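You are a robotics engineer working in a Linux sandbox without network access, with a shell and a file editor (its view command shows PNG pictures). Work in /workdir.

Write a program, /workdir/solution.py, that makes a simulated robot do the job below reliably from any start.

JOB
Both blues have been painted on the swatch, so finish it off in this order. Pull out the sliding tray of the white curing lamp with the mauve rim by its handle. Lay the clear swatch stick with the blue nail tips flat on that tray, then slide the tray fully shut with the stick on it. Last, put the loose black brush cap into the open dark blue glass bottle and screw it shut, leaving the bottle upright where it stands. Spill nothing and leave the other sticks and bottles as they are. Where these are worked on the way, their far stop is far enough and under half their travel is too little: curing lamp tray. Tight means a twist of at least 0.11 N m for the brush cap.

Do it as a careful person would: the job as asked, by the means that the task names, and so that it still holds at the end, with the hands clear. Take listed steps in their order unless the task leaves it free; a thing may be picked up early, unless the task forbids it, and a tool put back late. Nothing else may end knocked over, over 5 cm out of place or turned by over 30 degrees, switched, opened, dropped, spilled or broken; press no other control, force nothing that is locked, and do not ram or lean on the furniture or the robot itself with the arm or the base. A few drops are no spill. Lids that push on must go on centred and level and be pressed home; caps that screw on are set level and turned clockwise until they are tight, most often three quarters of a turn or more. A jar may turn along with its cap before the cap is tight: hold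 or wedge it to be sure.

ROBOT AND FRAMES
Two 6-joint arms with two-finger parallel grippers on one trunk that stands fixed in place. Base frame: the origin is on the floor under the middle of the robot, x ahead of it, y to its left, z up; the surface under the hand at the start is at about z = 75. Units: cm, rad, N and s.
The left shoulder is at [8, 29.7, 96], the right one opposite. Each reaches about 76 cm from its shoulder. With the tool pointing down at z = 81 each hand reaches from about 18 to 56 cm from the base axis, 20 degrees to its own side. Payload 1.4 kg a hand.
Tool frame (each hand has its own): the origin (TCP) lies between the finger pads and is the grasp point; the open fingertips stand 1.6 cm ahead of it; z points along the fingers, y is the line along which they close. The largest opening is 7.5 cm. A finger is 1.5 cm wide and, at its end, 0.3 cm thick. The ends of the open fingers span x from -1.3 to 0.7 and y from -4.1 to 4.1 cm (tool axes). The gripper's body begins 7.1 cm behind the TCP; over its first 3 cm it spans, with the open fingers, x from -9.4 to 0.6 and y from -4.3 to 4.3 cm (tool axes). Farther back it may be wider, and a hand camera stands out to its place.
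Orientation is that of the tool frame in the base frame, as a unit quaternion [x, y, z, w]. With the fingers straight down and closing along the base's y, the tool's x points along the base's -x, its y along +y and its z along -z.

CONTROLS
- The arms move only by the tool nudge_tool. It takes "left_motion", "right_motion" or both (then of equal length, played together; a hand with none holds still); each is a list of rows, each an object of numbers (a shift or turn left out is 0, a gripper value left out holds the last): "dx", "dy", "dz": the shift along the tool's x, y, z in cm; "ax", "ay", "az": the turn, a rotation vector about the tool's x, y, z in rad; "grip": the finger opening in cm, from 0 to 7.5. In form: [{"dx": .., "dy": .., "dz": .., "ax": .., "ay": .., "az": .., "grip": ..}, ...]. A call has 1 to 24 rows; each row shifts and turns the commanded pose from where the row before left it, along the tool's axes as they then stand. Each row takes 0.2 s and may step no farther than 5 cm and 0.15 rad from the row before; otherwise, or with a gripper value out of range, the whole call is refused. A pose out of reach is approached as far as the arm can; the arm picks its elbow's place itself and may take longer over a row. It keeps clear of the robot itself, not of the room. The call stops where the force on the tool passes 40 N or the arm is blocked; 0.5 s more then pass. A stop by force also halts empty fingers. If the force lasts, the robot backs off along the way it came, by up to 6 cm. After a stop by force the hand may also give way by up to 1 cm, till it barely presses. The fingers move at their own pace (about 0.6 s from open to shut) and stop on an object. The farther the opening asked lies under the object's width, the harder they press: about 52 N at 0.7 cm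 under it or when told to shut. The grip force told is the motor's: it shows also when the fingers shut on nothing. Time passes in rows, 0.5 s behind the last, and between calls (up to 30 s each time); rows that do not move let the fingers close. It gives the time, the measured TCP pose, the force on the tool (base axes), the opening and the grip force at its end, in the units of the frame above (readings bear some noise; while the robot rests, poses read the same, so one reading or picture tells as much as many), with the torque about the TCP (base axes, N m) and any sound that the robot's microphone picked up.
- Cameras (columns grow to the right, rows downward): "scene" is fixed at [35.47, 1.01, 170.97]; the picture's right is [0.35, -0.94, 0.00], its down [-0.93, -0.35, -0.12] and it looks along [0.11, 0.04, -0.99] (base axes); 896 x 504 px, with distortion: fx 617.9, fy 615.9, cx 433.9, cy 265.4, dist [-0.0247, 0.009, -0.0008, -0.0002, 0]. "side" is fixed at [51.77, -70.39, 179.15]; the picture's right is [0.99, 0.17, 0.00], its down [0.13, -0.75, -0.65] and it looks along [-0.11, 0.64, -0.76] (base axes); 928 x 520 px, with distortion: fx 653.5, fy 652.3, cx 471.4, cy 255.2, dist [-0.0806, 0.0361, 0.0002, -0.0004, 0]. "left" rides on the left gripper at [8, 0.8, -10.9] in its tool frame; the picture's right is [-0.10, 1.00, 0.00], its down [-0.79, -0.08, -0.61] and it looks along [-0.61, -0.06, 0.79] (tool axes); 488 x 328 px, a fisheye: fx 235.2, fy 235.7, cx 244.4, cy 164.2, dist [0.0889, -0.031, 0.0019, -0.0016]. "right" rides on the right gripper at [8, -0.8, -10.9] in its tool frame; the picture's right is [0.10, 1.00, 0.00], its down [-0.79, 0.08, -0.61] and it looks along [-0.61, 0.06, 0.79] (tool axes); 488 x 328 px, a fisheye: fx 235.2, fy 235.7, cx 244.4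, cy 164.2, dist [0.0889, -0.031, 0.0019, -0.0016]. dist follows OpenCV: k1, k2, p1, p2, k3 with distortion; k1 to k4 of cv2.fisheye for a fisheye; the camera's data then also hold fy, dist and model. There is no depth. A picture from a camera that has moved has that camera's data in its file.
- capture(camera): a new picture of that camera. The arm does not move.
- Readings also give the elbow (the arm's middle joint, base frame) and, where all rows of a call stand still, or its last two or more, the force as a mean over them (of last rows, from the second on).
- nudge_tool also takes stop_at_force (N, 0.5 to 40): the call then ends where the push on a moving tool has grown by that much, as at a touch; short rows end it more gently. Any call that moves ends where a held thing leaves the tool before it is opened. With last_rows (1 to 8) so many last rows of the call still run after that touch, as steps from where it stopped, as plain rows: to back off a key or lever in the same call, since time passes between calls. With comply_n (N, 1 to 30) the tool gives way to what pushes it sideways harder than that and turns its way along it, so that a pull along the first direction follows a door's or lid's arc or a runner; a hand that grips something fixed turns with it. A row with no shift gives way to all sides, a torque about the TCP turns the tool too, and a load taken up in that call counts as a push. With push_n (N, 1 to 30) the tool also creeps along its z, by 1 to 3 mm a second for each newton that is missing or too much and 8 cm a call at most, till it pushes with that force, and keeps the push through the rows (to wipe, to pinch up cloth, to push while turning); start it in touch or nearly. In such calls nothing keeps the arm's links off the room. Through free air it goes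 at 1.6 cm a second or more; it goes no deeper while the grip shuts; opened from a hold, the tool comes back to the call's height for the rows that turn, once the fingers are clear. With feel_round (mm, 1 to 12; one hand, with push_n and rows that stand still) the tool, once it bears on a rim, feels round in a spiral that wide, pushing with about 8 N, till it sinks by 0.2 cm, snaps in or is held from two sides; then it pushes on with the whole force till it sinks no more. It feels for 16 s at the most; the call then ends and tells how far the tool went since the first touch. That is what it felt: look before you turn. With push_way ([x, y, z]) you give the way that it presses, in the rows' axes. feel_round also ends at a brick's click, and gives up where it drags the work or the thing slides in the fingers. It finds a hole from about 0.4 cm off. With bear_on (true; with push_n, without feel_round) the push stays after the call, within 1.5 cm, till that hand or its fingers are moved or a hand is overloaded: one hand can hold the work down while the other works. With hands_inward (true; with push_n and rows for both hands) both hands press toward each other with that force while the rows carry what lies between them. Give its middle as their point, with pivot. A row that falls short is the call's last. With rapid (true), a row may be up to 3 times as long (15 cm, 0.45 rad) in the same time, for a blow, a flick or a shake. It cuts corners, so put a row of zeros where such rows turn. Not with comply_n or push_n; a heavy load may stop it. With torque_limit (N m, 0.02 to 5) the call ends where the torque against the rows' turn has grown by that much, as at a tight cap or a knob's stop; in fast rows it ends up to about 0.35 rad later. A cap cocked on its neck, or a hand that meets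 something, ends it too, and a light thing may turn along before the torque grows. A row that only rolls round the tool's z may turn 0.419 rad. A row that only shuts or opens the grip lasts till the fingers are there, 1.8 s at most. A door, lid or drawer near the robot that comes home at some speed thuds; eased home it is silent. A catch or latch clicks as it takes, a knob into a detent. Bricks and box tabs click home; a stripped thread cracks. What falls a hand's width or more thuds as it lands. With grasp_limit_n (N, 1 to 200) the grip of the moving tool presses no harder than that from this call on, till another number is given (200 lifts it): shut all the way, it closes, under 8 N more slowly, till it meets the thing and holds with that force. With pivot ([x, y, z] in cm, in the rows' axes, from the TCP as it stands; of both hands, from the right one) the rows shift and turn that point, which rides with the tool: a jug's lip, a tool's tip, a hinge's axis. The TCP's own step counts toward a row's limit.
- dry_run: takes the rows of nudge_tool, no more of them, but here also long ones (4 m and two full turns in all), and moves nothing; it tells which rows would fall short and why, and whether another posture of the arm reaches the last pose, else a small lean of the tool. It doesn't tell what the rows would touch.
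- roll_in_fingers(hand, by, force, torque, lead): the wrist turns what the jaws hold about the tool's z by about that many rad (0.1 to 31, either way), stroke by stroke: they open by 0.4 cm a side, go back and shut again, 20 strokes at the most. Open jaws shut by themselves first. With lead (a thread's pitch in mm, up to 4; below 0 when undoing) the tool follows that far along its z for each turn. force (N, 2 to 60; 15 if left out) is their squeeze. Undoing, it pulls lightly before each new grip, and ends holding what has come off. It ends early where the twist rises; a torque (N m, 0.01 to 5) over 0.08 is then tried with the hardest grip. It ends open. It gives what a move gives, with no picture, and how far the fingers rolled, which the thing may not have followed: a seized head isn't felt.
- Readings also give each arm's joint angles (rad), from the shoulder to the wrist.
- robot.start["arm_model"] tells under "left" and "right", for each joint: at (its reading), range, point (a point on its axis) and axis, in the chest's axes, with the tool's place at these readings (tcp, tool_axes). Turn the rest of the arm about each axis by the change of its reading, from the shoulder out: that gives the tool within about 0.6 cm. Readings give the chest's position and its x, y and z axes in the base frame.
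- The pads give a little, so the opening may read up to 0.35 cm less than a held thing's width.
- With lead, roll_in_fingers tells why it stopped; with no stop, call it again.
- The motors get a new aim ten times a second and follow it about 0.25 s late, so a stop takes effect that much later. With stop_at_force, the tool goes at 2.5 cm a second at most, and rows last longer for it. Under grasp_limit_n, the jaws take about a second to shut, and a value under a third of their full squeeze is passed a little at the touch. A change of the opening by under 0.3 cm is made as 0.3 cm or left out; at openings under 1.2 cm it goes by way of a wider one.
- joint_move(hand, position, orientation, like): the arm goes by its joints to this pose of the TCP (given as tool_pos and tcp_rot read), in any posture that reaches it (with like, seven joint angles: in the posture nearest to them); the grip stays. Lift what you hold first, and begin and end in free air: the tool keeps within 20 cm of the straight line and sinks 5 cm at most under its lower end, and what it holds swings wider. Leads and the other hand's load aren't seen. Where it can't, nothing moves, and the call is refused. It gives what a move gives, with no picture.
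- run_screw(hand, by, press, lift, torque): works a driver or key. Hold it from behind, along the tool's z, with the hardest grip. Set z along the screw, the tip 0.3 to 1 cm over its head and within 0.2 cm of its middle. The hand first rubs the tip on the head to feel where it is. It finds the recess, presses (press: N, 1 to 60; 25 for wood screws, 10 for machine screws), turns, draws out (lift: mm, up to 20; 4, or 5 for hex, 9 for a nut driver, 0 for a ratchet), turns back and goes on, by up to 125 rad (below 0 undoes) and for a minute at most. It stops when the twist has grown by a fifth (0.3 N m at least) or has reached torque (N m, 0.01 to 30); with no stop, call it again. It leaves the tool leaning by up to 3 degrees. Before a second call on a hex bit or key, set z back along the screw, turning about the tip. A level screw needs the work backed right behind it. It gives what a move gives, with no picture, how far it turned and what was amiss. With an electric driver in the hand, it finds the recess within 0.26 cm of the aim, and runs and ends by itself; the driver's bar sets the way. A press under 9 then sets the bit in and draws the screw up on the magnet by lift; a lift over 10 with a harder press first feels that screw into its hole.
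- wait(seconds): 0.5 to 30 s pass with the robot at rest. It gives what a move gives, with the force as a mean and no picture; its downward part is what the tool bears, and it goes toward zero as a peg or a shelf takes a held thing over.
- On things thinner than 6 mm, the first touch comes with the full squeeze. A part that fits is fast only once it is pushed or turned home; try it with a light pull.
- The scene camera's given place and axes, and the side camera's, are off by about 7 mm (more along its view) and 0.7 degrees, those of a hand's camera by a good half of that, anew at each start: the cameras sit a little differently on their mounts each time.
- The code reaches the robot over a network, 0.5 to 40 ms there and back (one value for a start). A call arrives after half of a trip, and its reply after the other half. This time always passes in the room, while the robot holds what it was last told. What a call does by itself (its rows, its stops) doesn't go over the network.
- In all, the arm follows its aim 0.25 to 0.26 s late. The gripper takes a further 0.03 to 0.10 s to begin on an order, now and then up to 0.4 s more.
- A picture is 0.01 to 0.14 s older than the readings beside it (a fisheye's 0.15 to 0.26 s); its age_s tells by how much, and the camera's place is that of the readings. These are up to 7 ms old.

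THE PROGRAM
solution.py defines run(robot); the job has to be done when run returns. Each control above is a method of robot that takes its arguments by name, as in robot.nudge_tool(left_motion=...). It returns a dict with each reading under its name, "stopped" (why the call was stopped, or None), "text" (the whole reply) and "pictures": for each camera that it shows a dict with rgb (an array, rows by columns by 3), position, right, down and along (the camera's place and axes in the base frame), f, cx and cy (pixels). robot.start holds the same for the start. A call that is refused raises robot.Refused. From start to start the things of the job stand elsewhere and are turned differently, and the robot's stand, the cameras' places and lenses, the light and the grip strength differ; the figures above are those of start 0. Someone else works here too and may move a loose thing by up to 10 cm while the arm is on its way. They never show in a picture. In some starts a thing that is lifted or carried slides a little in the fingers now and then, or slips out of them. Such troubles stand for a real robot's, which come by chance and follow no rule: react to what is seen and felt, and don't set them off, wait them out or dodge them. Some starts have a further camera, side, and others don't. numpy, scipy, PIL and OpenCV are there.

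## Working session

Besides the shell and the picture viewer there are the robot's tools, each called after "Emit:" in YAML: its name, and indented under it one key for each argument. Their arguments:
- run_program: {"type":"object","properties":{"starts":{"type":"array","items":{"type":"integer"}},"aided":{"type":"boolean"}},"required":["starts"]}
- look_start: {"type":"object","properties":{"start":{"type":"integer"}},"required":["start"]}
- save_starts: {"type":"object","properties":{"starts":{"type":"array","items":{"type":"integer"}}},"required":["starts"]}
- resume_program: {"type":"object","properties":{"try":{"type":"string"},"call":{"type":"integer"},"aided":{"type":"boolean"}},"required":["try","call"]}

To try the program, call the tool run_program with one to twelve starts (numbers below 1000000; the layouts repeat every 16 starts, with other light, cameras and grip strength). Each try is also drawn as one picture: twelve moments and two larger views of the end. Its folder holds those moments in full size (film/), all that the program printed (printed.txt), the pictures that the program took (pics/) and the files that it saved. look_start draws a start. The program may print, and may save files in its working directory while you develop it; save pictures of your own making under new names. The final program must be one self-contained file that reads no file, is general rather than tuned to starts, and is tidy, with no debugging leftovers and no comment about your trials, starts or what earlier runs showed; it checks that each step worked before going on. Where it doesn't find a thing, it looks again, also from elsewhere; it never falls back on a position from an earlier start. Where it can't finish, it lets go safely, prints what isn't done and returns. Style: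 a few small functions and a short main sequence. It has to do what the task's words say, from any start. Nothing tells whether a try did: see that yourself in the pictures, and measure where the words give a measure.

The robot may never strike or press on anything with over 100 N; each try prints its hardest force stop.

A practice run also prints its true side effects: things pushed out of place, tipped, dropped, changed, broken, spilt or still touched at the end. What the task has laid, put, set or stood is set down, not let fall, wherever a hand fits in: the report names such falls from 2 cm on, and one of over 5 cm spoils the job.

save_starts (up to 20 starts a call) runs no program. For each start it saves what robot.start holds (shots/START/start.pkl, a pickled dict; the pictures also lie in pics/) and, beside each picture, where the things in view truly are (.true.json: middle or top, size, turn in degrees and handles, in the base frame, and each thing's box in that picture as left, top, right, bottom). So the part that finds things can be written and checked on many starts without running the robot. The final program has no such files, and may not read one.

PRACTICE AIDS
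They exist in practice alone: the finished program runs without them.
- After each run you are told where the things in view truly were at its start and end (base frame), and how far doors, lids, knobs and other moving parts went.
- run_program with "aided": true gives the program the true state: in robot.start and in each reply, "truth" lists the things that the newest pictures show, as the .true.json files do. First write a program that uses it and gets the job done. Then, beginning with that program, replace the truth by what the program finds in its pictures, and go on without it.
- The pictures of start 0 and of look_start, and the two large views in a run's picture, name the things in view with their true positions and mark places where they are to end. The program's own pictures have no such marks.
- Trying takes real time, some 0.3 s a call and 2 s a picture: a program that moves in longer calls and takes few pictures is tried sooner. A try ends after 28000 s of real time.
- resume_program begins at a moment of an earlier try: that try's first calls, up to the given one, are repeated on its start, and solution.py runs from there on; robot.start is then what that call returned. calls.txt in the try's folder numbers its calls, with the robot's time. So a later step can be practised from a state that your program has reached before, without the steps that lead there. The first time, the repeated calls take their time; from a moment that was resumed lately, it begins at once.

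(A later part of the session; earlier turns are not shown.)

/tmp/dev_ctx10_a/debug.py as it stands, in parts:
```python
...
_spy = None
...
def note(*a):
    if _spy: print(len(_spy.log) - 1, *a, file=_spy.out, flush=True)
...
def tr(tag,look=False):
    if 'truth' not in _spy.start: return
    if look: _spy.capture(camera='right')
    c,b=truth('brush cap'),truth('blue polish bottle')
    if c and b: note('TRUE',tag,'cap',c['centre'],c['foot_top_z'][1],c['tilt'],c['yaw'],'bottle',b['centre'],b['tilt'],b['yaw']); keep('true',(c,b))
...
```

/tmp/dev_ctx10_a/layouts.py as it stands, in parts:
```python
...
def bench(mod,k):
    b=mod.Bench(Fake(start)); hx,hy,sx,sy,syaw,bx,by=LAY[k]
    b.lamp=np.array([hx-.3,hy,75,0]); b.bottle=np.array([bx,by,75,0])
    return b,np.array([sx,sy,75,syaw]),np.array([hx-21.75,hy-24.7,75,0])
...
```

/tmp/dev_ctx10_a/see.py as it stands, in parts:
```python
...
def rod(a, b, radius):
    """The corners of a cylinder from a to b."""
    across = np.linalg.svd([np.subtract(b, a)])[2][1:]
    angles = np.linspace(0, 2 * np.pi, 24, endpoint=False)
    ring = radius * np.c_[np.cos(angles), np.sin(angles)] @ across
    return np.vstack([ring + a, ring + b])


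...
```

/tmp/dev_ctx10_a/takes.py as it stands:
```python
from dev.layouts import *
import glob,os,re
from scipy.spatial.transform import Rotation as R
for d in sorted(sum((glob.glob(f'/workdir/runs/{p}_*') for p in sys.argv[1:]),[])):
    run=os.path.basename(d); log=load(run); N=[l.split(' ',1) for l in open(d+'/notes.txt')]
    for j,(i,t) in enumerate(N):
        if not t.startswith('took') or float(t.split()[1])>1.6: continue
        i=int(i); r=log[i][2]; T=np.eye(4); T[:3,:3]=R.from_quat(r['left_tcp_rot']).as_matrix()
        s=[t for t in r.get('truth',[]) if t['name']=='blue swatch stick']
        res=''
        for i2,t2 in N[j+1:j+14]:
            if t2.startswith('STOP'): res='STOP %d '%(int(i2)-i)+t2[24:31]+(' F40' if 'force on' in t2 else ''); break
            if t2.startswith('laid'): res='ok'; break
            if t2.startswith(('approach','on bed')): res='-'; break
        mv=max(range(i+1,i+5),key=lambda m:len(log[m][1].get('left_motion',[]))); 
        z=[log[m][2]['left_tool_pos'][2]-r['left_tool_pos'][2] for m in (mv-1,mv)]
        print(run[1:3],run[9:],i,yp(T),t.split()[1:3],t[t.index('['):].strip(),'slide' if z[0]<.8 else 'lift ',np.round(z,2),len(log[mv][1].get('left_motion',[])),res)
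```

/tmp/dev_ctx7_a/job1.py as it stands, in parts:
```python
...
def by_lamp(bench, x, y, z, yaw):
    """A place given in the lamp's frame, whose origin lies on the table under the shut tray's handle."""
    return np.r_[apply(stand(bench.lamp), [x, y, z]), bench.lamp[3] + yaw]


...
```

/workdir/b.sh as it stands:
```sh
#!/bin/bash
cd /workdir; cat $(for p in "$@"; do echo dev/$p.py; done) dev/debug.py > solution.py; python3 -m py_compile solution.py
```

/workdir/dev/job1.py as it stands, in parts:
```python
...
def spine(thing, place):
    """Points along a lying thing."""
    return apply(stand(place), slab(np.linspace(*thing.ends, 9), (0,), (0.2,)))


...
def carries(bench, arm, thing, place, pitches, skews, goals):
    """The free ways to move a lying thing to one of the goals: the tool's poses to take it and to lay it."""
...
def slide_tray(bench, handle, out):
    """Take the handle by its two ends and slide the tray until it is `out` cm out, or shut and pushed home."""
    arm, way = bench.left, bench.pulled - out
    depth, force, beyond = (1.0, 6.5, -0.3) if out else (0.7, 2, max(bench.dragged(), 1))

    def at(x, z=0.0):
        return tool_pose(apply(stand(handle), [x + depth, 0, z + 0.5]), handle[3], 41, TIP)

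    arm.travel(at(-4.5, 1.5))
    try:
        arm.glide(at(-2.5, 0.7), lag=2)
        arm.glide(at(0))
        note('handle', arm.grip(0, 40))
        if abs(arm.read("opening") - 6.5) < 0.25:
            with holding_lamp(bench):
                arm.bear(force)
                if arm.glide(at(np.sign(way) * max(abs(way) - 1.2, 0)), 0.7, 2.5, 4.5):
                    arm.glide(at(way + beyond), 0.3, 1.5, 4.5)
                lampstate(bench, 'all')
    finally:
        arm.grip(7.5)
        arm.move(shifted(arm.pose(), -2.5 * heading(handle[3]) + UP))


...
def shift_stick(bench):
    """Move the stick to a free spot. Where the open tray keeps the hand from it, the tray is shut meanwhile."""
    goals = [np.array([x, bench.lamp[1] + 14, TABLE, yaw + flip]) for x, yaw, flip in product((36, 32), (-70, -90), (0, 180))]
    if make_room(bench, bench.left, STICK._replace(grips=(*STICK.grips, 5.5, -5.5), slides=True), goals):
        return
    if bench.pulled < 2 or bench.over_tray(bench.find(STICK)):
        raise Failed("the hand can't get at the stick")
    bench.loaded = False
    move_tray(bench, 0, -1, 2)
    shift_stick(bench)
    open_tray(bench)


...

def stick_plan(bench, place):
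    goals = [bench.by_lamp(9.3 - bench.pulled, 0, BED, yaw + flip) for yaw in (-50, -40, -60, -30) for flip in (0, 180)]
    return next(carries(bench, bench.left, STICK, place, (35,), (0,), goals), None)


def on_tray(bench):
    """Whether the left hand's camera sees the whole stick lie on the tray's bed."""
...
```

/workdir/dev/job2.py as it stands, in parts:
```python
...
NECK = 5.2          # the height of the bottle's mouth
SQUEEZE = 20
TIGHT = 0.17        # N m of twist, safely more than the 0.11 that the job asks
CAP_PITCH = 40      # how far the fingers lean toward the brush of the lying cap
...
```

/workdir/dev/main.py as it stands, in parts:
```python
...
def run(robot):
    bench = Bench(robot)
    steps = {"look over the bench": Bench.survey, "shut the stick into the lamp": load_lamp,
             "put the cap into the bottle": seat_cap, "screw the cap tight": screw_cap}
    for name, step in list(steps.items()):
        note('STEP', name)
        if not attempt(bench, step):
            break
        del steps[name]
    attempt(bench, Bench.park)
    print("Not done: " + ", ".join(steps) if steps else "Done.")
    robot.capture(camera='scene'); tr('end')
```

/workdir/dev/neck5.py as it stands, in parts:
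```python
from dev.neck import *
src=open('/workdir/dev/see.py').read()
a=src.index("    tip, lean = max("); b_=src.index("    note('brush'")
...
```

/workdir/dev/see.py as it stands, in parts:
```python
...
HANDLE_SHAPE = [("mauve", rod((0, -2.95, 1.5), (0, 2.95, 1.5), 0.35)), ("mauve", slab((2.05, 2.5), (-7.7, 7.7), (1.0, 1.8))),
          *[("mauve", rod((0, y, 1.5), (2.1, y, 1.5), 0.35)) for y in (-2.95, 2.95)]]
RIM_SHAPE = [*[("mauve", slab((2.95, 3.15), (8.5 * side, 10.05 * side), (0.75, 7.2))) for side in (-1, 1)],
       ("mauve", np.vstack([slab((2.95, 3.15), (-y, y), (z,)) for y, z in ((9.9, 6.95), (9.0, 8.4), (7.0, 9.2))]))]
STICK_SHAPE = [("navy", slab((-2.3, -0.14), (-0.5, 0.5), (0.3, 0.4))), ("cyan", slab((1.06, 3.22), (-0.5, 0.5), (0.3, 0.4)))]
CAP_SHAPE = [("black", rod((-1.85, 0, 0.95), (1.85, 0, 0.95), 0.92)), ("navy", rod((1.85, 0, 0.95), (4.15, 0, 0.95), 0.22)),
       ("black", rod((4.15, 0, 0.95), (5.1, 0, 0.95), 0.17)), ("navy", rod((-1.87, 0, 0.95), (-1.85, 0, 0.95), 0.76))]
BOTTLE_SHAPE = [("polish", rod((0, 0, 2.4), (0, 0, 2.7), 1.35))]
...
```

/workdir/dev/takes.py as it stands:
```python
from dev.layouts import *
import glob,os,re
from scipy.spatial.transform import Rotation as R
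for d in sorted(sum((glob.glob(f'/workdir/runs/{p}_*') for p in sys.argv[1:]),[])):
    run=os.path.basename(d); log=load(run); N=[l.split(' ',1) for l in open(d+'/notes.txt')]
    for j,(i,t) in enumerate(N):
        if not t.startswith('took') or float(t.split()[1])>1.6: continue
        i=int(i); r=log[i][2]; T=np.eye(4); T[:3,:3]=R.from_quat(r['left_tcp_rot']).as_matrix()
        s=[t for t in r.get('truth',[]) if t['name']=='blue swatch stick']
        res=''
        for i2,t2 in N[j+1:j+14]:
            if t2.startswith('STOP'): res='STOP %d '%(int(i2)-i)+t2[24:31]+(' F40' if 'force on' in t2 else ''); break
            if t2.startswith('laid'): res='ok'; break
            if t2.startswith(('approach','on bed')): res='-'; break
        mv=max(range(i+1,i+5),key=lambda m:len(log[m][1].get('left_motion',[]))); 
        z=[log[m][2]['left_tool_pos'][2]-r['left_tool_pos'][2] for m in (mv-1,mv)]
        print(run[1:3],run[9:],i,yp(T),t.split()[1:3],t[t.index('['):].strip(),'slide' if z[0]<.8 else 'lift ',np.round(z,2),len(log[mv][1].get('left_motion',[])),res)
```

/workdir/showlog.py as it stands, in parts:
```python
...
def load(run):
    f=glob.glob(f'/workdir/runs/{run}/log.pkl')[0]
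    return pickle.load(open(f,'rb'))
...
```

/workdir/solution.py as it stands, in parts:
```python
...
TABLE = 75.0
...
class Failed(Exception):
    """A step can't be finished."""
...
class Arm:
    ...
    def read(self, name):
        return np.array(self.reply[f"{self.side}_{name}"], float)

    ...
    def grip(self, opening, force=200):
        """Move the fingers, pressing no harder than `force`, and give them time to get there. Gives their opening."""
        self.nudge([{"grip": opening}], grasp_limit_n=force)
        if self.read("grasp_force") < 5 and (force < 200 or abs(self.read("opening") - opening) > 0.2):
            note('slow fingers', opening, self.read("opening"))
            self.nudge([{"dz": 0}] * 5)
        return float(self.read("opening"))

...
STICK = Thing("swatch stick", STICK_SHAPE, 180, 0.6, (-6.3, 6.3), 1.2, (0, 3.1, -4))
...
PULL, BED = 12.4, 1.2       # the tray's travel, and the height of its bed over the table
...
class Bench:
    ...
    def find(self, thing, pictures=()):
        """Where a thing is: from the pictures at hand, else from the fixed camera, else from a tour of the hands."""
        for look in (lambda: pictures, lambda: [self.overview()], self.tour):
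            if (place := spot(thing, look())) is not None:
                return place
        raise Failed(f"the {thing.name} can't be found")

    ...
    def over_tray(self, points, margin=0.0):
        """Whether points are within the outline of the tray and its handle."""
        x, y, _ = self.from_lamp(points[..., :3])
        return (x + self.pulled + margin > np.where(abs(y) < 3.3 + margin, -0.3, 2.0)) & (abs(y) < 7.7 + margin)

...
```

```bash
cd /workdir && cat > /tmp/a.py <<'E'
import sys; sys.path.insert(0,'/workdir')
from dev.layouts import *
def show(run,i0,i1):
    log=load(run)
    for i in range(i0,i1):
        n,k,r=log[i]
        rows=k.get('left_motion',[])
        s=[t for t in r.get('truth',[]) if t['name']=='blue swatch stick']
        print(i,n,len(rows),rows[0].get('grip','') if rows else '',{a:b for a,b in k.items() if 'motion' not in a},'t%.1f'%r['time'],r['left_tool_pos'],r['left_force'],r['left_opening'],r['left_grasp_force'],(r.get('stopped') or '')[:60],r.get('heard'),s[0]['centre'] if s else '')
show('040_start3',146,156); print(); show('040_start101',182,190); print(); show('039_start111',64,70)
E
python3 /tmp/a.py; python3 dev/takes.py 035 036 037 038 | awk '{print $1,$2,$3,$4,$5,$6,$NF}' | column -c 200 | head -50
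```

```text
146 nudge_tool 1  {} t210.3 [34.47, 25.95, 77.94] [-0.1, -2.8, 3.9] 2.85 0.0  None [37.9, 30.2, 75.2]
147 nudge_tool 3  {} t211.4 [34.53, 26.05, 77.34] [-0.7, 0.3, 4.6] 2.85 0.3  None [37.9, 30.2, 75.2]
148 nudge_tool 1  {} t212.4 [34.5, 26.05, 77.34] [-0.9, -1.2, 4.1] 2.85 0.1  None [37.9, 30.2, 75.2]
149 nudge_tool 1 0.8699999999999999 {'grasp_limit_n': 200} t213.3 [34.37, 25.9, 77.31] [-0.7, 0.1, 4.2] 0.92 2.2  None [37.9, 30.2, 75.2]
150 nudge_tool 1 2.8 {'grasp_limit_n': 200} t214.7 [34.47, 25.81, 77.41] [-0.6, -0.2, 0.3] 2.81 0.1  None [37.9, 30.2, 75.2]
151 nudge_tool 1  {} t215.4 [34.43, 25.88, 77.34] [-3.7, -0.3, 6.4] 2.81 0.3  None [37.9, 30.2, 75.2]
152 nudge_tool 2  {} t216.3 [34.67, 25.99, 80.63] [0.4, 0.3, -3.5] 2.81 0.0  None [37.9, 30.2, 75.2]
153 nudge_tool 4  {} t217.7 [34.46, 25.98, 89.51] [-0.5, 0.3, -2.8] 2.81 0.1  None [37.9, 30.2, 75.2]
154 nudge_tool 1 7.5 {'grasp_limit_n': 200} t218.6 [34.41, 26.03, 89.55] [-1.1, 0.7, -1.9] 7.5 0.1  None [37.9, 30.2, 75.2]
155 nudge_tool 0  {} t219.3 [34.42, 26.03, 89.56] [-1.1, -0.1, -1.8] 7.5 0.1  None [37.9, 30.2, 75.2]

182 nudge_tool 1  {} t259.4 [54.7, 6.3, 78.82] [-0.6, 0.0, 3.3] 2.77 0.1  None [62.8, 5.0, 76.4]
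183 nudge_tool 3  {} t260.6 [54.63, 6.35, 78.14] [-2.6, 0.9, 2.8] 2.77 0.6  None [62.8, 5.0, 76.5]
184 nudge_tool 1  {} t261.3 [54.61, 6.39, 78.07] [3.0, -1.6, 4.4] 2.77 0.1  None [62.8, 5.0, 76.4]
185 nudge_tool 1 0.8699999999999999 {'grasp_limit_n': 200} t262.2 [54.44, 6.25, 78.03] [-1.9, 0.7, 5.2] 0.97 1.0  None [62.8, 5.0, 76.4]
186 nudge_tool 1 2.8 {'grasp_limit_n': 200} t263.1 [54.66, 6.31, 78.11] [-0.7, 0.3, 3.1] 2.77 0.1  None [62.7, 5.0, 76.5]
187 nudge_tool 1  {} t263.8 [54.71, 6.34, 78.16] [-3.3, 0.7, 2.6] 2.77 0.2  None [62.7, 5.0, 76.5]
188 nudge_tool 2  {} t264.8 [54.61, 6.49, 80.96] [-0.5, 0.0, -2.1] 2.77 0.1  None [62.7, 5.0, 76.4]
189 nudge_tool 4  {} t266.1 [54.61, 6.41, 88.51] [0.7, 0.9, -2.3] 2.77 0.0  None [62.7, 5.0, 76.4]

64 nudge_tool 1  {} t120.4 [39.34, 5.79, 77.29] [0.4, 0.7, 1.2] 2.87 0.1  None [32.6, 11.9, 75.2]
65 nudge_tool 3  {} t121.6 [39.4, 5.82, 76.66] [-5.4, 3.5, 3.4] 2.87 0.1  None [32.6, 11.9, 75.2]
66 nudge_tool 1  {} t122.3 [39.38, 5.8, 76.66] [0.8, -0.7, 5.1] 2.87 0.1  None [32.6, 11.9, 75.2]
67 nudge_tool 1 0.8699999999999999 {'grasp_limit_n': 200} t123.2 [39.27, 5.57, 76.67] [-2.8, 0.7, 4.4] 0.91 0.0  None [32.6, 11.9, 75.2]
68 nudge_tool 1 2.8 {'grasp_limit_n': 200} t124.2 [39.02, 5.14, 76.71] [-3.9, 1.1, 4.4] 2.8 0.0  None [32.6, 11.9, 75.2]
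69 nudge_tool 1  {} t124.9 [39.03, 5.13, 76.73] [-1.8, 0.1, 3.0] 2.8 0.1  None [32.6, 11.9, 75.2]bash: column: command not found
```

```bash
cd /workdir && python3 - <<'E'
p='dev/job1.py'; s=open(p).read()
s=s.replace('''def stick_plan(bench, place):
    goals = [bench.by_lamp(9.3 - bench.pulled, 0, BED, yaw + flip) for yaw in (-50, -40, -60, -30) for flip in (0, 180)]
    return next(carries(bench, bench.left, STICK, place, (35,), (0,), goals), None)
''','''def stick_plan(bench, place):
    """How to carry the stick onto the bed. One that lies partly over the tray may also be taken at the bed's height."""
    goals = [bench.by_lamp(9.3 - bench.pulled, 0, BED, yaw + flip) for yaw in (-50, -40, -60, -30) for flip in (0, 180)]
    places = [place, np.r_[place[:2], TABLE + BED, place[3]]] if bench.over_tray(spine(STICK, place)).any() else [place]
    return next((poses for place in places for poses in carries(bench, bench.left, STICK, place, (35,), (0,), goals)), None)
''')
s=s.replace("bench.over_tray(bench.find(STICK)):\n        raise Failed(\"the hand can't get at the stick\")","bench.over_tray(spine(STICK, bench.find(STICK))).any():\n        raise Failed(\"the hand can't get at the stick\")")
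s=s.replace("""        note('handle', arm.grip(0, 40))
        if abs(arm.read("opening") - 6.5) < 0.25:
""","""        if abs(arm.grip(0, 40) - 6.5) < 0.25:
""")
open(p,'w').write(s)
p='dev/job2.py'; s=open(p).read()
s=s.replace("SQUEEZE = 20\n","SQUEEZE = 20        # N of grip on the cap, at which the pads slip before the thread is strained\n")
open(p,'w').write(s)
p='dev/main.py'; s=open(p).read()
s=s.replace("    robot.capture(camera='scene'); tr('end')\n","    tr('end', 'scene')\n")
open(p,'w').write(s)
p='dev/debug.py'; s=open(p).read()
s=s.replace("    if look: _spy.capture(camera='right')","    if look: _spy.capture(camera='scene' if look == 'scene' else 'right')")
open(p,'w').write(s)
p='dev/see.py'; s=open(p).read()
s=s.replace('''          *[("mauve", rod((0, y, 1.5)''','''                *[("mauve", rod((0, y, 1.5)''').replace('''       ("mauve", np.vstack([slab''','''             ("mauve", np.vstack([slab''').replace('''       ("black", rod((4.15''','''             ("black", rod((4.15''')
open(p,'w').write(s)
E
cat > final.py <<'E'
"""Builds the finished solution.py from the parts in dev/, without the development calls."""
import ast, re, sys
src = "".join(open(f"/workdir/dev/{p}.py").read() for p in "core calib see bench job1 job2 main".split())
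lines = src.split("\n")
cuts = [n for n in ast.walk(ast.parse(src)) if isinstance(n, ast.Expr) and isinstance(n.value, ast.Call)
        and isinstance(n.value.func, ast.Name) and n.value.func.id in ("note", "keep", "tr", "lampstate")]
for n in sorted(cuts, key=lambda n: (-n.lineno, -n.col_offset)):
    assert n.lineno == n.end_lineno
    l = lines[n.lineno - 1]
    l = l[:n.col_offset].rstrip().rstrip(";") + l[n.end_col_offset:]
    lines[n.lineno - 1] = l if l.strip() else None
out = "\n".join(l for l in lines if l is not None)
compile(out, "solution.py", "exec")
open(sys.argv[1] if len(sys.argv) > 1 else "/workdir/solution.py", "w").write(out)
print(len(out.split("\n")), "lines; longest", max(map(len, out.split("\n"))))
E
python3 final.py /tmp/final.py; python3 -m pyflakes /tmp/final.py 2>&1 | head; ./b.sh core calib see bench job1 job2 main
```

```text
1207 lines; longest 139
python3.13: No module named pyflakes
```

Emit:
run_program:
  starts: [200,201,202,203,204,205,206,207]
  aided: true

```text
start 200: the program ran to its end; ended at 594 s after 447 calls; force stops 0; side effects: none; picture: runs/041_start200/film.png
truly, at the start (base frame, cm): curing lamp tray middle [65.7, 9.5, 76.2], slid to 0.0 (shut 0.0, open 12.5); blue swatch stick middle [25.8, 4.0, 75.2], turned -41.0 degrees; blue polish bottle middle [32.8, -10.2, 77.6], turned -151.0 degrees; brush cap middle [36.7, -15.2, 75.9], turned -90.0 degrees; practice tip stick middle [46.3, 35.3, 75.2], turned -90.0 degrees; practice tip stick middle [49.4, 35.2, 75.2], turned -92.0 degrees; practice tip stick middle [52.5, 34.0, 75.2], turned -89.0 degrees; thirty second button middle [62.5, 13.1, 84.3], slid to -0.0 (shut 0.0, open 0.2); yellow swatch stick middle [54.5, -7.4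, 75.3], turned 179.0 degrees; dryer fan middle [62.6, 32.5, 83.2], turned to -0.0 degrees (shut 0.0, open 360.0); sixty second button middle [62.5, 9.5, 84.3], slid to -0.0 (shut 0.0, open 0.2); ninety-nine second button middle [62.5, 5.9, 84.3], slid to -0.0 (shut 0.0, open 0.2); nail dryer middle [63.0, 32.5, 79.9], turned -90.0 degrees; brush cap middle [52.8, -27.4, 76.0], turned -47.0 degrees; green swatch stick middle [53.1, -31.3, 75.3], turned -177.0 degrees; dryer switch middle [67.4, 26.7, 76.8], turned to -12.0 degrees (shut -12.0, open 12.0)
truly, at the end (base frame, cm): curing lamp tray middle [53.0, 9.6, 76.2], slid to 12.48 (shut 0.0, open 12.5); blue swatch stick middle [25.3, -2.5, 75.2], turned -41.0 degrees; curing lamp bed top [54.3, 9.6, 76.2], turned -90.0 degrees; blue polish bottle middle [32.8, -10.2, 77.6], turned -151.0 degrees; practice tip stick middle [46.3, 35.3, 75.2], turned -90.0 degrees; practice tip stick middle [49.4, 35.2, 75.2], turned -92.0 degrees; pink swatch stick middle [52.8, -42.2, 75.3], turned -179.0 degrees; purple swatch stick middle [52.6, -48.5, 75.3], turned -178.0 degrees; orange swatch stick middle [53.2, -45.3, 75.3], turned 178.0 degrees; practice tip stick middle [52.5, 34.0, 75.2], turned -89.0 degrees; brush cap middle [52.8, -27.4, 76.0], turned -47.0 degrees; lint-free wipe middle [50.6, -56.6, 75.0], its own corners [[47.2, -53.7, 75.0], [47.8, -59.9, 75.0], [54.0, -59.5, 75.0], [53.4, -53.3, 75.0]], 100% lying open; green swatch stick middle [53.1, -31.3, 75.3], turned -177.0 degrees; brush cap middle [36.7, -15.2, 75.9], turned -90.0 degrees; lint-free wipe middle [48.9, -64.1, 75.0], its own corners [[46.1, -60.6, 75.0], [45.5, -66.8, 75.1], [51.7, -67.6, 75.0], [52.3, -61.4, 75.1]], 100% lying open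; dryer fan middle [62.6, 32.5, 83.2], turned to -0.0 degrees (shut 0.0, open 360.0)
truly, parts that move: curing lamp tray slides from 0 (shut) to 125 (open) mm: 0 at the start, 0 to 125 on the way, 124.8 at the end; thirty second button slides from 0 (shut) to 2 (open) mm: -0 at the start, -0 to -0 on the way, -0 at the end; dryer fan turns from 0 (shut) to 360 (open) degrees: -0 at the start, -0 to -0 on the way, -0 at the end; sixty second button slides from 0 (shut) to 2 (open) mm: -0 at the start, -0 to -0 on the way, -0 at the end; ninety-nine second button slides from 0 (shut) to 2 (open) mm: -0 at the start, -0 to -0 on the way, -0 at the end; dryer switch turns from -12 (shut) to 12 (open) degrees: -12 at the start, -12 to -12 on the way, -12 at the end
load_lamp: the swatch stick doesn't show the same place twice
load_lamp: the swatch stick doesn't show the same place twice
load_lamp: the swatch stick doesn't show the same place twice
load_lamp: the swatch stick doesn't show the same place twice
Not done: shut the stick into the lamp, put the cap into the bottle, screw the cap tight

start 201: the program ran to its end; ended at 785 s after 637 calls; force stops 0; side effects: none; picture: runs/041_start201/film.png
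truly, at the start (base frame, cm): curing lamp tray middle [65.7, 9.5, 76.2], slid to 0.0 (shut 0.0, open 12.5); blue swatch stick middle [23.9, 11.5, 75.2], turned 34.0 degrees; blue polish bottle middle [35.9, -10.5, 77.6], turned -10.0 degrees; brush cap middle [36.7, -15.2, 75.9], turned -90.0 degrees; yellow swatch stick middle [54.5, -7.4, 75.3], turned 179.0 degrees; brush cap middle [52.8, -27.4, 76.0], turned -47.0 degrees; green swatch stick middle [53.1, -31.3, 75.3], turned -177.0 degrees; ninety-nine second button middle [62.5, 5.9, 84.3], slid to -0.0 (shut 0.0, open 0.2); thirty second button middle [62.5, 13.1, 84.3], slid to -0.0 (shut 0.0, open 0.2); sixty second button middle [62.5, 9.5, 84.3], slid to -0.0 (shut 0.0, open 0.2); practice tip stick middle [46.3, 35.3, 75.2], turned -90.0 degrees; blue gel bottle middle [60.4, -28.9, 77.7], turned -4.0 degrees; flowered work mat middle [60.8, -28.0, 75.1], turned -90.0 degrees; practice tip stick middle [49.4, 35.2, 75.2], turned -92.0 degrees; brush cap middle [67.5, -22.4, 79.3], turned -102.0 degrees; practice tip stick middle [52.5, 34.0, 75.2], turned -89.0 degrees
truly, at the end (base frame, cm): curing lamp tray middle [65.1, 9.7, 76.2], slid to 0.0 (shut 0.0, open 12.5); blue swatch stick middle [66.1, 9.6, 76.4], turned 132.0 degrees; curing lamp bed top [66.4, 9.7, 76.2], turned -90.0 degrees; blue polish bottle middle [36.0, -10.1, 77.6], turned -7.0 degrees; practice tip stick middle [46.3, 35.3, 75.2], turned -90.0 degrees; practice tip stick middle [49.4, 35.2, 75.2], turned -92.0 degrees; pink swatch stick middle [52.8, -42.2, 75.3], turned -179.0 degrees; orange swatch stick middle [53.2, -45.3, 75.3], turned 178.0 degrees; purple swatch stick middle [52.6, -48.5, 75.3], turned -178.0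 degrees; practice tip stick middle [52.5, 34.0, 75.2], turned -89.0 degrees; brush cap middle [52.8, -27.4, 76.0], turned -47.0 degrees; green swatch stick middle [53.1, -31.3, 75.3], turned -177.0 degrees; lint-free wipe middle [50.6, -56.6, 75.0], its own corners [[47.2, -53.7, 75.0], [47.8, -59.8, 75.0], [54.0, -59.5, 75.0], [53.4, -53.3, 75.0]], 100% lying open; brush cap middle [36.0, -10.1, 79.2], turned -2.0 degrees; lint-free wipe middle [48.9, -64.1, 75.0], its own corners [[46.1, -60.6, 75.0], [45.5, -66.8, 75.1], [51.7, -67.6, 75.0], [52.3, -61.4, 75.1]], 100% lying open; dryer fan middle [62.6, 32.5, 83.2], turned to -0.0 degrees (shut 0.0, open 360.0)
truly, parts that move: curing lamp tray slides from 0 (shut) to 125 (open) mm: 0 at the start, 0 to 118.7 on the way, 0 at the end; ninety-nine second button slides from 0 (shut) to 2 (open) mm: -0 at the start, -0 to -0 on the way, -0 at the end; thirty second button slides from 0 (shut) to 2 (open) mm: -0 at the start, -0 to -0 on the way, -0 at the end; sixty second button slides from 0 (shut) to 2 (open) mm: -0 at the start, -0 to -0 on the way, -0 at the end; dryer fan turns from 0 (shut) to 360 (open) degrees: -0 at the start, -0 to -0 on the way, -0 at the end; dryer switch turns from -12 (shut) to 12 (open) degrees: -12 at the start, -12 to -12 on the way, -12 at the end
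Done.

start 202: the program ran to its end; ended at 694 s after 574 calls; force stops 0; side effects: none; picture: runs/041_start202/film.png
truly, at the start (base frame, cm): curing lamp tray middle [70.7, 4.5, 76.2], slid to 0.0 (shut 0.0, open 12.5); blue swatch stick middle [47.0, 8.5, 75.2], turned -5.0 degrees; curing lamp bed top [72.0, 4.5, 76.2], turned -90.0 degrees; blue polish bottle middle [38.9, -9.5, 77.6], turned -126.0 degrees; brush cap middle [41.7, -20.2, 75.9], turned -90.0 degrees; yellow swatch stick middle [59.5, -12.4, 75.3], turned 179.0 degrees; practice tip stick middle [51.3, 30.3, 75.2], turned -90.0 degrees; brush cap middle [57.8, -32.4, 76.0], turned -47.0 degrees; practice tip stick middle [54.4, 30.2, 75.2], turned -92.0 degrees; practice tip stick middle [57.5, 29.0, 75.2], turned -89.0 degrees; green swatch stick middle [58.1, -36.3, 75.3], turned -177.0 degrees; thirty second button middle [67.5, 8.1, 84.3], slid to -0.0 (shut 0.0, open 0.2); sixty second button middle [67.5, 4.5, 84.3], slid to -0.0 (shut 0.0, open 0.2); ninety-nine second button middle [67.5, 0.9, 84.3], slid to -0.0 (shut 0.0, open 0.2); dryer fan middle [67.6, 27.5, 83.2], turned to -0.0 degrees (shut 0.0, open 360.0); blue gel bottle middle [65.4, -33.9, 77.7], turned -4.0 degrees
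truly, at the end (base frame, cm): curing lamp tray middle [70.9, 4.5, 76.2], slid to 0.0 (shut 0.0, open 12.5); blue swatch stick middle [71.8, 4.5, 76.4], turned -51.0 degrees; curing lamp bed top [72.2, 4.5, 76.2], turned -90.0 degrees; blue polish bottle middle [39.1, -9.4, 77.6], turned -125.0 degrees; practice tip stick middle [51.3, 30.3, 75.2], turned -90.0 degrees; brush cap middle [57.8, -32.4, 76.0], turned -47.0 degrees; practice tip stick middle [54.4, 30.2, 75.2], turned -92.0 degrees; pink swatch stick middle [57.8, -47.2, 75.3], turned -179.0 degrees; green swatch stick middle [58.1, -36.3, 75.3], turned -177.0 degrees; brush cap middle [39.1, -9.4, 79.2], turned 1.0 degrees; orange swatch stick middle [58.1, -50.3, 75.3], turned 178.0 degrees; purple swatch stick middle [57.5, -53.5, 75.3], turned -178.0 degrees; practice tip stick middle [57.5, 29.0, 75.2], turned -89.0 degrees; lint-free wipe middle [55.6, -61.6, 75.0], its own corners [[52.2, -58.7, 75.0], [52.8, -64.9, 75.0], [59.0, -64.5, 75.0], [58.4, -58.3, 75.0]], 100% lying open; spray bottle middle [61.6, 67.0, 100.5], turned -160.0 degrees; brush cap middle [68.1, -39.6, 79.3], turned -117.0 degrees
truly, parts that move: curing lamp tray slides from 0 (shut) to 125 (open) mm: 0 at the start, 0 to 119.1 on the way, 0 at the end; thirty second button slides from 0 (shut) to 2 (open) mm: -0 at the start, -0 to -0 on the way, -0 at the end; sixty second button slides from 0 (shut) to 2 (open) mm: -0 at the start, -0 to -0 on the way, -0 at the end; ninety-nine second button slides from 0 (shut) to 2 (open) mm: -0 at the start, -0 to -0 on the way, -0 at the end; dryer fan turns from 0 (shut) to 360 (open) degrees: -0 at the start, -0 to -0 on the way, -0 at the end; dryer switch turns from -12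 (shut) to 12 (open) degrees: -12 at the start, -12 to -12 on the way, -12 at the end
Done.

start 203: the program ran to its end; ended at 737 s after 617 calls; force stops 0; side effects: none; picture: runs/041_start203/film.png
truly, at the start (base frame, cm): curing lamp tray middle [65.7, 4.5, 76.2], slid to 0.0 (shut 0.0, open 12.5); blue swatch stick middle [38.9, 11.0, 75.2], turned 16.0 degrees; curing lamp bed top [67.0, 4.5, 76.2], turned -90.0 degrees; blue polish bottle middle [30.9, -24.7, 77.6], turned -100.0 degrees; brush cap middle [36.7, -20.2, 75.9], turned -90.0 degrees; practice tip stick middle [46.3, 30.3, 75.2], turned -90.0 degrees; practice tip stick middle [49.4, 30.2, 75.2], turned -92.0 degrees; spray bottle middle [56.6, 67.0, 100.5], turned -160.0 degrees; yellow swatch stick middle [54.5, -12.4, 75.3], turned 179.0 degrees; practice tip stick middle [52.5, 29.0, 75.2], turned -89.0 degrees; brush cap middle [52.8, -32.4, 76.0], turned -47.0 degrees; spray bottle trigger middle [60.1, 68.2, 109.5], turned to -0.0 degrees (shut 0.0, open 20.0); green swatch stick middle [53.1, -36.3, 75.3], turned -177.0 degrees; dryer fan middle [62.6, 27.5, 83.2], turned to -0.0 degrees (shut 0.0, open 360.0); ninety-nine second button middle [62.5, 0.9, 84.3], slid to -0.0 (shut 0.0, open 0.2); sixty second button middle [62.5, 4.5, 84.3], slid to -0.0 (shut 0.0, open 0.2)
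truly, at the end (base frame, cm): curing lamp tray middle [65.7, 4.6, 76.2], slid to 0.0 (shut 0.0, open 12.5); blue swatch stick middle [66.4, 4.7, 76.4], turned -50.0 degrees; blue polish bottle middle [31.2, -24.6, 77.6], turned -97.0 degrees; brush cap middle [31.2, -24.6, 79.2], turned -12.0 degrees; practice tip stick middle [46.3, 30.3, 75.2], turned -90.0 degrees; brush cap middle [52.8, -32.4, 76.0], turned -47.0 degrees; practice tip stick middle [49.4, 30.2, 75.2], turned -92.0 degrees; pink swatch stick middle [52.8, -47.2, 75.3], turned -179.0 degrees; green swatch stick middle [53.1, -36.3, 75.3], turned -177.0 degrees; purple swatch stick middle [52.5, -53.5, 75.3], turned -178.0 degrees; spray bottle middle [56.6, 67.0, 100.5], turned -160.0 degrees; practice tip stick middle [52.5, 29.0, 75.2], turned -89.0 degrees; lint-free wipe middle [50.6, -61.6, 75.0], its own corners [[47.2, -58.7, 75.0], [47.8, -64.9, 75.0], [54.0, -64.5, 75.0], [53.4, -58.3, 75.0]], 100% lying open; brush cap middle [63.1, -39.6, 79.3], turned -117.0 degrees; dryer fan middle [62.6, 27.5, 83.2], turned to -0.0 degrees (shut 0.0, open 360.0); blue gel bottle middle [60.4, -33.9, 77.7], turned -4.0 degrees
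truly, parts that move: curing lamp tray slides from 0 (shut) to 125 (open) mm: 0 at the start, 0 to 121.7 on the way, 0 at the end; spray bottle trigger turns from 0 (shut) to 20 (open) degrees: -0 at the start, -0 to -0 on the way, -0 at the end; dryer fan turns from 0 (shut) to 360 (open) degrees: -0 at the start, -0 to -0 on the way, -0 at the end; ninety-nine second button slides from 0 (shut) to 2 (open) mm: -0 at the start, -0 to -0 on the way, -0 at the end; sixty second button slides from 0 (shut) to 2 (open) mm: -0 at the start, -0 to -0 on the way, -0 at the end; thirty second button slides from 0 (shut) to 2 (open) mm: -0 at the start, -0 to -0 on the way, -0 at the end; dryer switch turns from -12 (shut) to 12 (open) degrees: -12 at the start, -12 to -12 on the way, -12 at the end
Done.

start 204: the program ran to its end; ended at 810 s after 648 calls; force stops 0; side effects: none; picture: runs/041_start204/film.png
truly, at the start (base frame, cm): curing lamp tray middle [70.7, 9.5, 76.2], slid to 0.0 (shut 0.0, open 12.5); blue swatch stick middle [46.4, 11.6, 75.2], turned 104.0 degrees; curing lamp bed top [72.0, 9.5, 76.2], turned -90.0 degrees; blue polish bottle middle [35.9, -4.1, 77.6], turned -83.0 degrees; brush cap middle [41.7, -15.2, 75.9], turned -90.0 degrees; practice tip stick middle [51.3, 35.3, 75.2], turned -90.0 degrees; spray bottle middle [61.6, 72.0, 100.5], turned -160.0 degrees; practice tip stick middle [54.4, 35.2, 75.2], turned -92.0 degrees; practice tip stick middle [57.5, 34.0, 75.2], turned -89.0 degrees; yellow swatch stick middle [59.5, -7.4, 75.3], turned 179.0 degrees; spray bottle trigger middle [65.1, 73.2, 109.5], turned to -0.0 degrees (shut 0.0, open 20.0); dryer fan middle [67.6, 32.5, 83.2], turned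 to -0.0 degrees (shut 0.0, open 360.0); brush cap middle [57.8, -27.4, 76.0], turned -47.0 degrees
truly, at the end (base frame, cm): curing lamp tray middle [70.3, 9.6, 76.2], slid to -0.0 (shut 0.0, open 12.5); blue swatch stick middle [71.1, 9.8, 76.4], turned 130.0 degrees; curing lamp bed top [71.6, 9.6, 76.2], turned -91.0 degrees; blue polish bottle middle [36.1, -3.5, 77.6], turned -77.0 degrees; practice tip stick middle [51.3, 35.3, 75.2], turned -90.0 degrees; practice tip stick middle [54.4, 35.2, 75.2], turned -92.0 degrees; pink swatch stick middle [57.8, -42.2, 75.3], turned -179.0 degrees; purple swatch stick middle [57.6, -48.5, 75.3], turned -178.0 degrees; orange swatch stick middle [58.2, -45.3, 75.3], turned 178.0 degrees; practice tip stick middle [57.5, 34.0, 75.2], turned -89.0 degrees; brush cap middle [57.8, -27.4, 76.0], turned -47.0 degrees; green swatch stick middle [58.1, -31.3, 75.3], turned -177.0 degrees; lint-free wipe middle [55.6, -56.6, 75.0], its own corners [[52.2, -53.7, 75.0], [52.8, -59.9, 75.0], [59.0, -59.5, 75.0], [58.4, -53.3, 75.0]], 100% lying open; lint-free wipe middle [53.9, -64.1, 75.0], its own corners [[51.1, -60.6, 75.0], [50.5, -66.8, 75.1], [56.7, -67.6, 75.0], [57.3, -61.4, 75.1]], 100% lying open; brush cap middle [36.1, -3.5, 79.2], turned 3.0 degrees; dryer fan middle [67.6, 32.5, 83.2], turned to -0.0 degrees (shut 0.0, open 360.0)
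truly, parts that move: curing lamp tray slides from 0 (shut) to 125 (open) mm: 0 at the start, 0 to 118.3 on the way, -0 at the end; spray bottle trigger turns from 0 (shut) to 20 (open) degrees: -0 at the start, -0 to -0 on the way, -0 at the end; dryer fan turns from 0 (shut) to 360 (open) degrees: -0 at the start, -0 to -0 on the way, -0 at the end; ninety-nine second button slides from 0 (shut) to 2 (open) mm: -0 at the start, -0 to -0 on the way, -0 at the end; sixty second button slides from 0 (shut) to 2 (open) mm: -0 at the start, -0 to -0 on the way, -0 at the end; thirty second button slides from 0 (shut) to 2 (open) mm: -0 at the start, -0 to -0 on the way, -0 at the end; dryer switch turns from -12 (shut) to 12 (open) degrees: -12 at the start, -12 to -12 on the way, -12 at the end
Done.

start 205: the program ran to its end; ended at 967 s after 771 calls; force stops 0; side effects: none; picture: runs/041_start205/film.png
truly, at the start (base frame, cm): curing lamp tray middle [70.7, 9.5, 76.2], slid to 0.0 (shut 0.0, open 12.5); blue swatch stick middle [44.6, 18.4, 75.2], turned 121.0 degrees; curing lamp bed top [72.0, 9.5, 76.2], turned -90.0 degrees; blue polish bottle middle [37.5, -18.3, 77.6], turned 55.0 degrees; brush cap middle [41.7, -15.2, 75.9], turned -90.0 degrees; brush cap middle [57.8, -27.4, 76.0], turned -47.0 degrees; yellow swatch stick middle [59.5, -7.4, 75.3], turned 179.0 degrees; practice tip stick middle [51.3, 35.3, 75.2], turned -90.0 degrees; thirty second button middle [67.5, 13.1, 84.3], slid to -0.0 (shut 0.0, open 0.2); sixty second button middle [67.5, 9.5, 84.3], slid to -0.0 (shut 0.0, open 0.2); green swatch stick middle [58.1, -31.3, 75.3], turned -177.0 degrees; practice tip stick middle [54.4, 35.2, 75.2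], turned -92.0 degrees; ninety-nine second button middle [67.5, 5.9, 84.3], slid to -0.0 (shut 0.0, open 0.2); practice tip stick middle [57.5, 34.0, 75.2], turned -89.0 degrees
truly, at the end (base frame, cm): curing lamp tray middle [70.6, 9.6, 76.2], slid to -0.0 (shut 0.0, open 12.5); blue swatch stick middle [70.5, 10.0, 76.4], turned 131.0 degrees; curing lamp bed top [71.9, 9.6, 76.2], turned -90.0 degrees; blue polish bottle middle [37.4, -17.2, 77.6], turned 55.0 degrees; brush cap middle [37.4, -17.2, 79.2], turned 3.0 degrees; practice tip stick middle [51.3, 35.3, 75.2], turned -90.0 degrees; practice tip stick middle [54.4, 35.2, 75.2], turned -92.0 degrees; pink swatch stick middle [57.8, -42.2, 75.3], turned -179.0 degrees; purple swatch stick middle [57.6, -48.5, 75.3], turned -178.0 degrees; orange swatch stick middle [58.2, -45.3, 75.3], turned 178.0 degrees; brush cap middle [57.8, -27.4, 76.0], turned -47.0 degrees; practice tip stick middle [57.5, 34.0, 75.2], turned -89.0 degrees; green swatch stick middle [58.1, -31.3, 75.3], turned -177.0 degrees; lint-free wipe middle [55.6, -56.6, 75.0], its own corners [[52.2, -53.7, 75.0], [52.8, -59.9, 75.0], [59.0, -59.5, 75.0], [58.4, -53.3, 75.0]], 100% lying open; lint-free wipe middle [53.9, -64.1, 75.0], its own corners [[51.1, -60.6, 75.0], [50.5, -66.8, 75.1], [56.7, -67.6, 75.0], [57.3, -61.4, 75.1]], 100% lying open; dryer fan middle [67.6, 32.5, 83.2], turned to -0.0 degrees (shut 0.0, open 360.0)
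truly, parts that move: curing lamp tray slides from 0 (shut) to 125 (open) mm: 0 at the start, 0 to 125 on the way, -0 at the end; thirty second button slides from 0 (shut) to 2 (open) mm: -0 at the start, -0 to -0 on the way, -0 at the end; sixty second button slides from 0 (shut) to 2 (open) mm: -0 at the start, -0 to -0 on the way, -0 at the end; ninety-nine second button slides from 0 (shut) to 2 (open) mm: -0 at the start, -0 to -0 on the way, -0 at the end; dryer fan turns from 0 (shut) to 360 (open) degrees: -0 at the start, -0 to -0 on the way, -0 at the end; dryer switch turns from -12 (shut) to 12 (open) degrees: -12 at the start, -12 to -12 on the way, -12 at the end
Done.

start 206: the program ran to its end; ended at 774 s after 624 calls; force stops 0; side effects: none; picture: runs/041_start206/film.png
truly, at the start (base frame, cm): curing lamp tray middle [70.7, 9.5, 76.2], slid to 0.0 (shut 0.0, open 12.5); blue swatch stick middle [27.3, 14.4, 75.2], turned 125.0 degrees; curing lamp bed top [72.0, 9.5, 76.2], turned -90.0 degrees; blue polish bottle middle [40.8, -3.5, 77.6], turned 19.0 degrees; brush cap middle [41.7, -15.2, 75.9], turned -90.0 degrees; yellow swatch stick middle [59.5, -7.4, 75.3], turned 179.0 degrees; practice tip stick middle [51.3, 35.3, 75.2], turned -90.0 degrees; brush cap middle [57.8, -27.4, 76.0], turned -47.0 degrees; practice tip stick middle [54.4, 35.2, 75.2], turned -92.0 degrees; green swatch stick middle [58.1, -31.3, 75.3], turned -177.0 degrees; thirty second button middle [67.5, 13.1, 84.3], slid to -0.0 (shut 0.0, open 0.2); practice tip stick middle [57.5, 34.0, 75.2], turned -89.0 degrees; sixty second button middle [67.5, 9.5, 84.3], slid to -0.0 (shut 0.0, open 0.2); ninety-nine second button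 middle [67.5, 5.9, 84.3], slid to -0.0 (shut 0.0, open 0.2); blue gel bottle middle [65.4, -28.9, 77.7], turned -4.0 degrees; dryer fan middle [67.6, 32.5, 83.2], turned to -0.0 degrees (shut 0.0, open 360.0)
truly, at the end (base frame, cm): curing lamp tray middle [70.7, 9.6, 76.2], slid to 0.0 (shut 0.0, open 12.5); blue swatch stick middle [71.1, 9.9, 76.4], turned 131.0 degrees; curing lamp bed top [72.0, 9.6, 76.2], turned -90.0 degrees; blue polish bottle middle [41.4, -3.2, 77.6], turned 22.0 degrees; practice tip stick middle [51.3, 35.3, 75.2], turned -90.0 degrees; practice tip stick middle [54.4, 35.2, 75.2], turned -92.0 degrees; pink swatch stick middle [57.8, -42.2, 75.3], turned -179.0 degrees; orange swatch stick middle [58.2, -45.3, 75.3], turned 178.0 degrees; purple swatch stick middle [57.6, -48.5, 75.3], turned -178.0 degrees; practice tip stick middle [57.5, 34.0, 75.2], turned -89.0 degrees; green swatch stick middle [58.1, -31.3, 75.3], turned -177.0 degrees; lint-free wipe middle [55.6, -56.6, 75.0], its own corners [[52.2, -53.7, 75.0], [52.8, -59.9, 75.0], [59.0, -59.5, 75.0], [58.4, -53.3, 75.0]], 100% lying open; lint-free wipe middle [53.9, -64.1, 75.0], its own corners [[51.1, -60.6, 75.0], [50.5, -66.8, 75.1], [56.7, -67.6, 75.0], [57.3, -61.4, 75.1]], 100% lying open; dryer fan middle [67.6, 32.5, 83.2], turned to -0.0 degrees (shut 0.0, open 360.0); spray bottle middle [61.6, 72.0, 100.5], turned -160.0 degrees; brush cap middle [41.4, -3.2, 79.2], turned 1.0 degrees
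truly, parts that move: curing lamp tray slides from 0 (shut) to 125 (open) mm: 0 at the start, 0 to 122.6 on the way, 0 at the end; thirty second button slides from 0 (shut) to 2 (open) mm: -0 at the start, -0 to -0 on the way, -0 at the end; sixty second button slides from 0 (shut) to 2 (open) mm: -0 at the start, -0 to -0 on the way, -0 at the end; ninety-nine second button slides from 0 (shut) to 2 (open) mm: -0 at the start, -0 to -0 on the way, -0 at the end; dryer fan turns from 0 (shut) to 360 (open) degrees: -0 at the start, -0 to -0 on the way, -0 at the end; dryer switch turns from -12 (shut) to 12 (open) degrees: -12 at the start, -12 to -12 on the way, -12 at the end
Done.

start 207: the program ran to its end; ended at 782 s after 666 calls; force stops 0; side effects: none; picture: runs/041_start207/film.png
truly, at the start (base frame, cm): curing lamp tray middle [65.7, 9.5, 76.2], slid to 0.0 (shut 0.0, open 12.5); blue swatch stick middle [39.5, 5.4, 75.2], turned 152.0 degrees; curing lamp bed top [67.0, 9.5, 76.2], turned -90.0 degrees; blue polish bottle middle [42.4, -20.7, 77.6], turned -96.0 degrees; brush cap middle [36.7, -15.2, 75.9], turned -90.0 degrees; yellow swatch stick middle [54.5, -7.4, 75.3], turned 179.0 degrees; brush cap middle [52.8, -27.4, 76.0], turned -47.0 degrees; practice tip stick middle [46.3, 35.3, 75.2], turned -90.0 degrees; thirty second button middle [62.5, 13.1, 84.3], slid to -0.0 (shut 0.0, open 0.2); sixty second button middle [62.5, 9.5, 84.3], slid to -0.0 (shut 0.0, open 0.2); ninety-nine second button middle [62.5, 5.9, 84.3], slid to -0.0 (shut 0.0, open 0.2); green swatch stick middle [53.1, -31.3, 75.3], turned -177.0 degrees; practice tip stick middle [49.4, 35.2, 75.2], turned -92.0 degrees; practice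 tip stick middle [52.5, 34.0, 75.2], turned -89.0 degrees; blue gel bottle middle [60.4, -28.9, 77.7], turned -4.0 degrees; dryer fan middle [62.6, 32.5, 83.2], turned to -0.0 degrees (shut 0.0, open 360.0)
truly, at the end (base frame, cm): curing lamp tray middle [65.7, 9.6, 76.2], slid to -0.0 (shut 0.0, open 12.5); blue swatch stick middle [66.5, 9.6, 76.4], turned 131.0 degrees; blue polish bottle middle [42.5, -20.4, 77.6], turned -92.0 degrees; practice tip stick middle [46.3, 35.3, 75.2], turned -90.0 degrees; brush cap middle [42.5, -20.4, 79.2], turned -11.0 degrees; practice tip stick middle [49.4, 35.2, 75.2], turned -92.0 degrees; pink swatch stick middle [52.8, -42.2, 75.3], turned -179.0 degrees; orange swatch stick middle [53.2, -45.3, 75.3], turned 178.0 degrees; purple swatch stick middle [52.6, -48.5, 75.3], turned -178.0 degrees; brush cap middle [52.8, -27.4, 76.0], turned -47.0 degrees; practice tip stick middle [52.5, 34.0, 75.2], turned -89.0 degrees; green swatch stick middle [53.1, -31.3, 75.3], turned -177.0 degrees; lint-free wipe middle [50.6, -56.6, 75.0], its own corners [[47.2, -53.7, 75.0], [47.8, -59.9, 75.0], [54.0, -59.5, 75.0], [53.4, -53.3, 75.0]], 100% lying open; lint-free wipe middle [48.9, -64.1, 75.0], its own corners [[46.1, -60.6, 75.0], [45.5, -66.8, 75.1], [51.7, -67.6, 75.0], [52.3, -61.4, 75.1]], 100% lying open; dryer fan middle [62.6, 32.5, 83.2], turned to -0.0 degrees (shut 0.0, open 360.0); brush cap middle [63.1, -34.6, 79.3], turned -117.0 degrees
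truly, parts that move: curing lamp tray slides from 0 (shut) to 125 (open) mm: 0 at the start, 0 to 123.5 on the way, -0 at the end; thirty second button slides from 0 (shut) to 2 (open) mm: -0 at the start, -0 to -0 on the way, -0 at the end; sixty second button slides from 0 (shut) to 2 (open) mm: -0 at the start, -0 to -0 on the way, -0 at the end; ninety-nine second button slides from 0 (shut) to 2 (open) mm: -0 at the start, -0 to -0 on the way, -0 at the end; dryer fan turns from 0 (shut) to 360 (open) degrees: -0 at the start, -0 to -0 on the way, -0 at the end; dryer switch turns from -12 (shut) to 12 (open) degrees: -12 at the start, -12 to -12 on the way, -12 at the end
Done.
```

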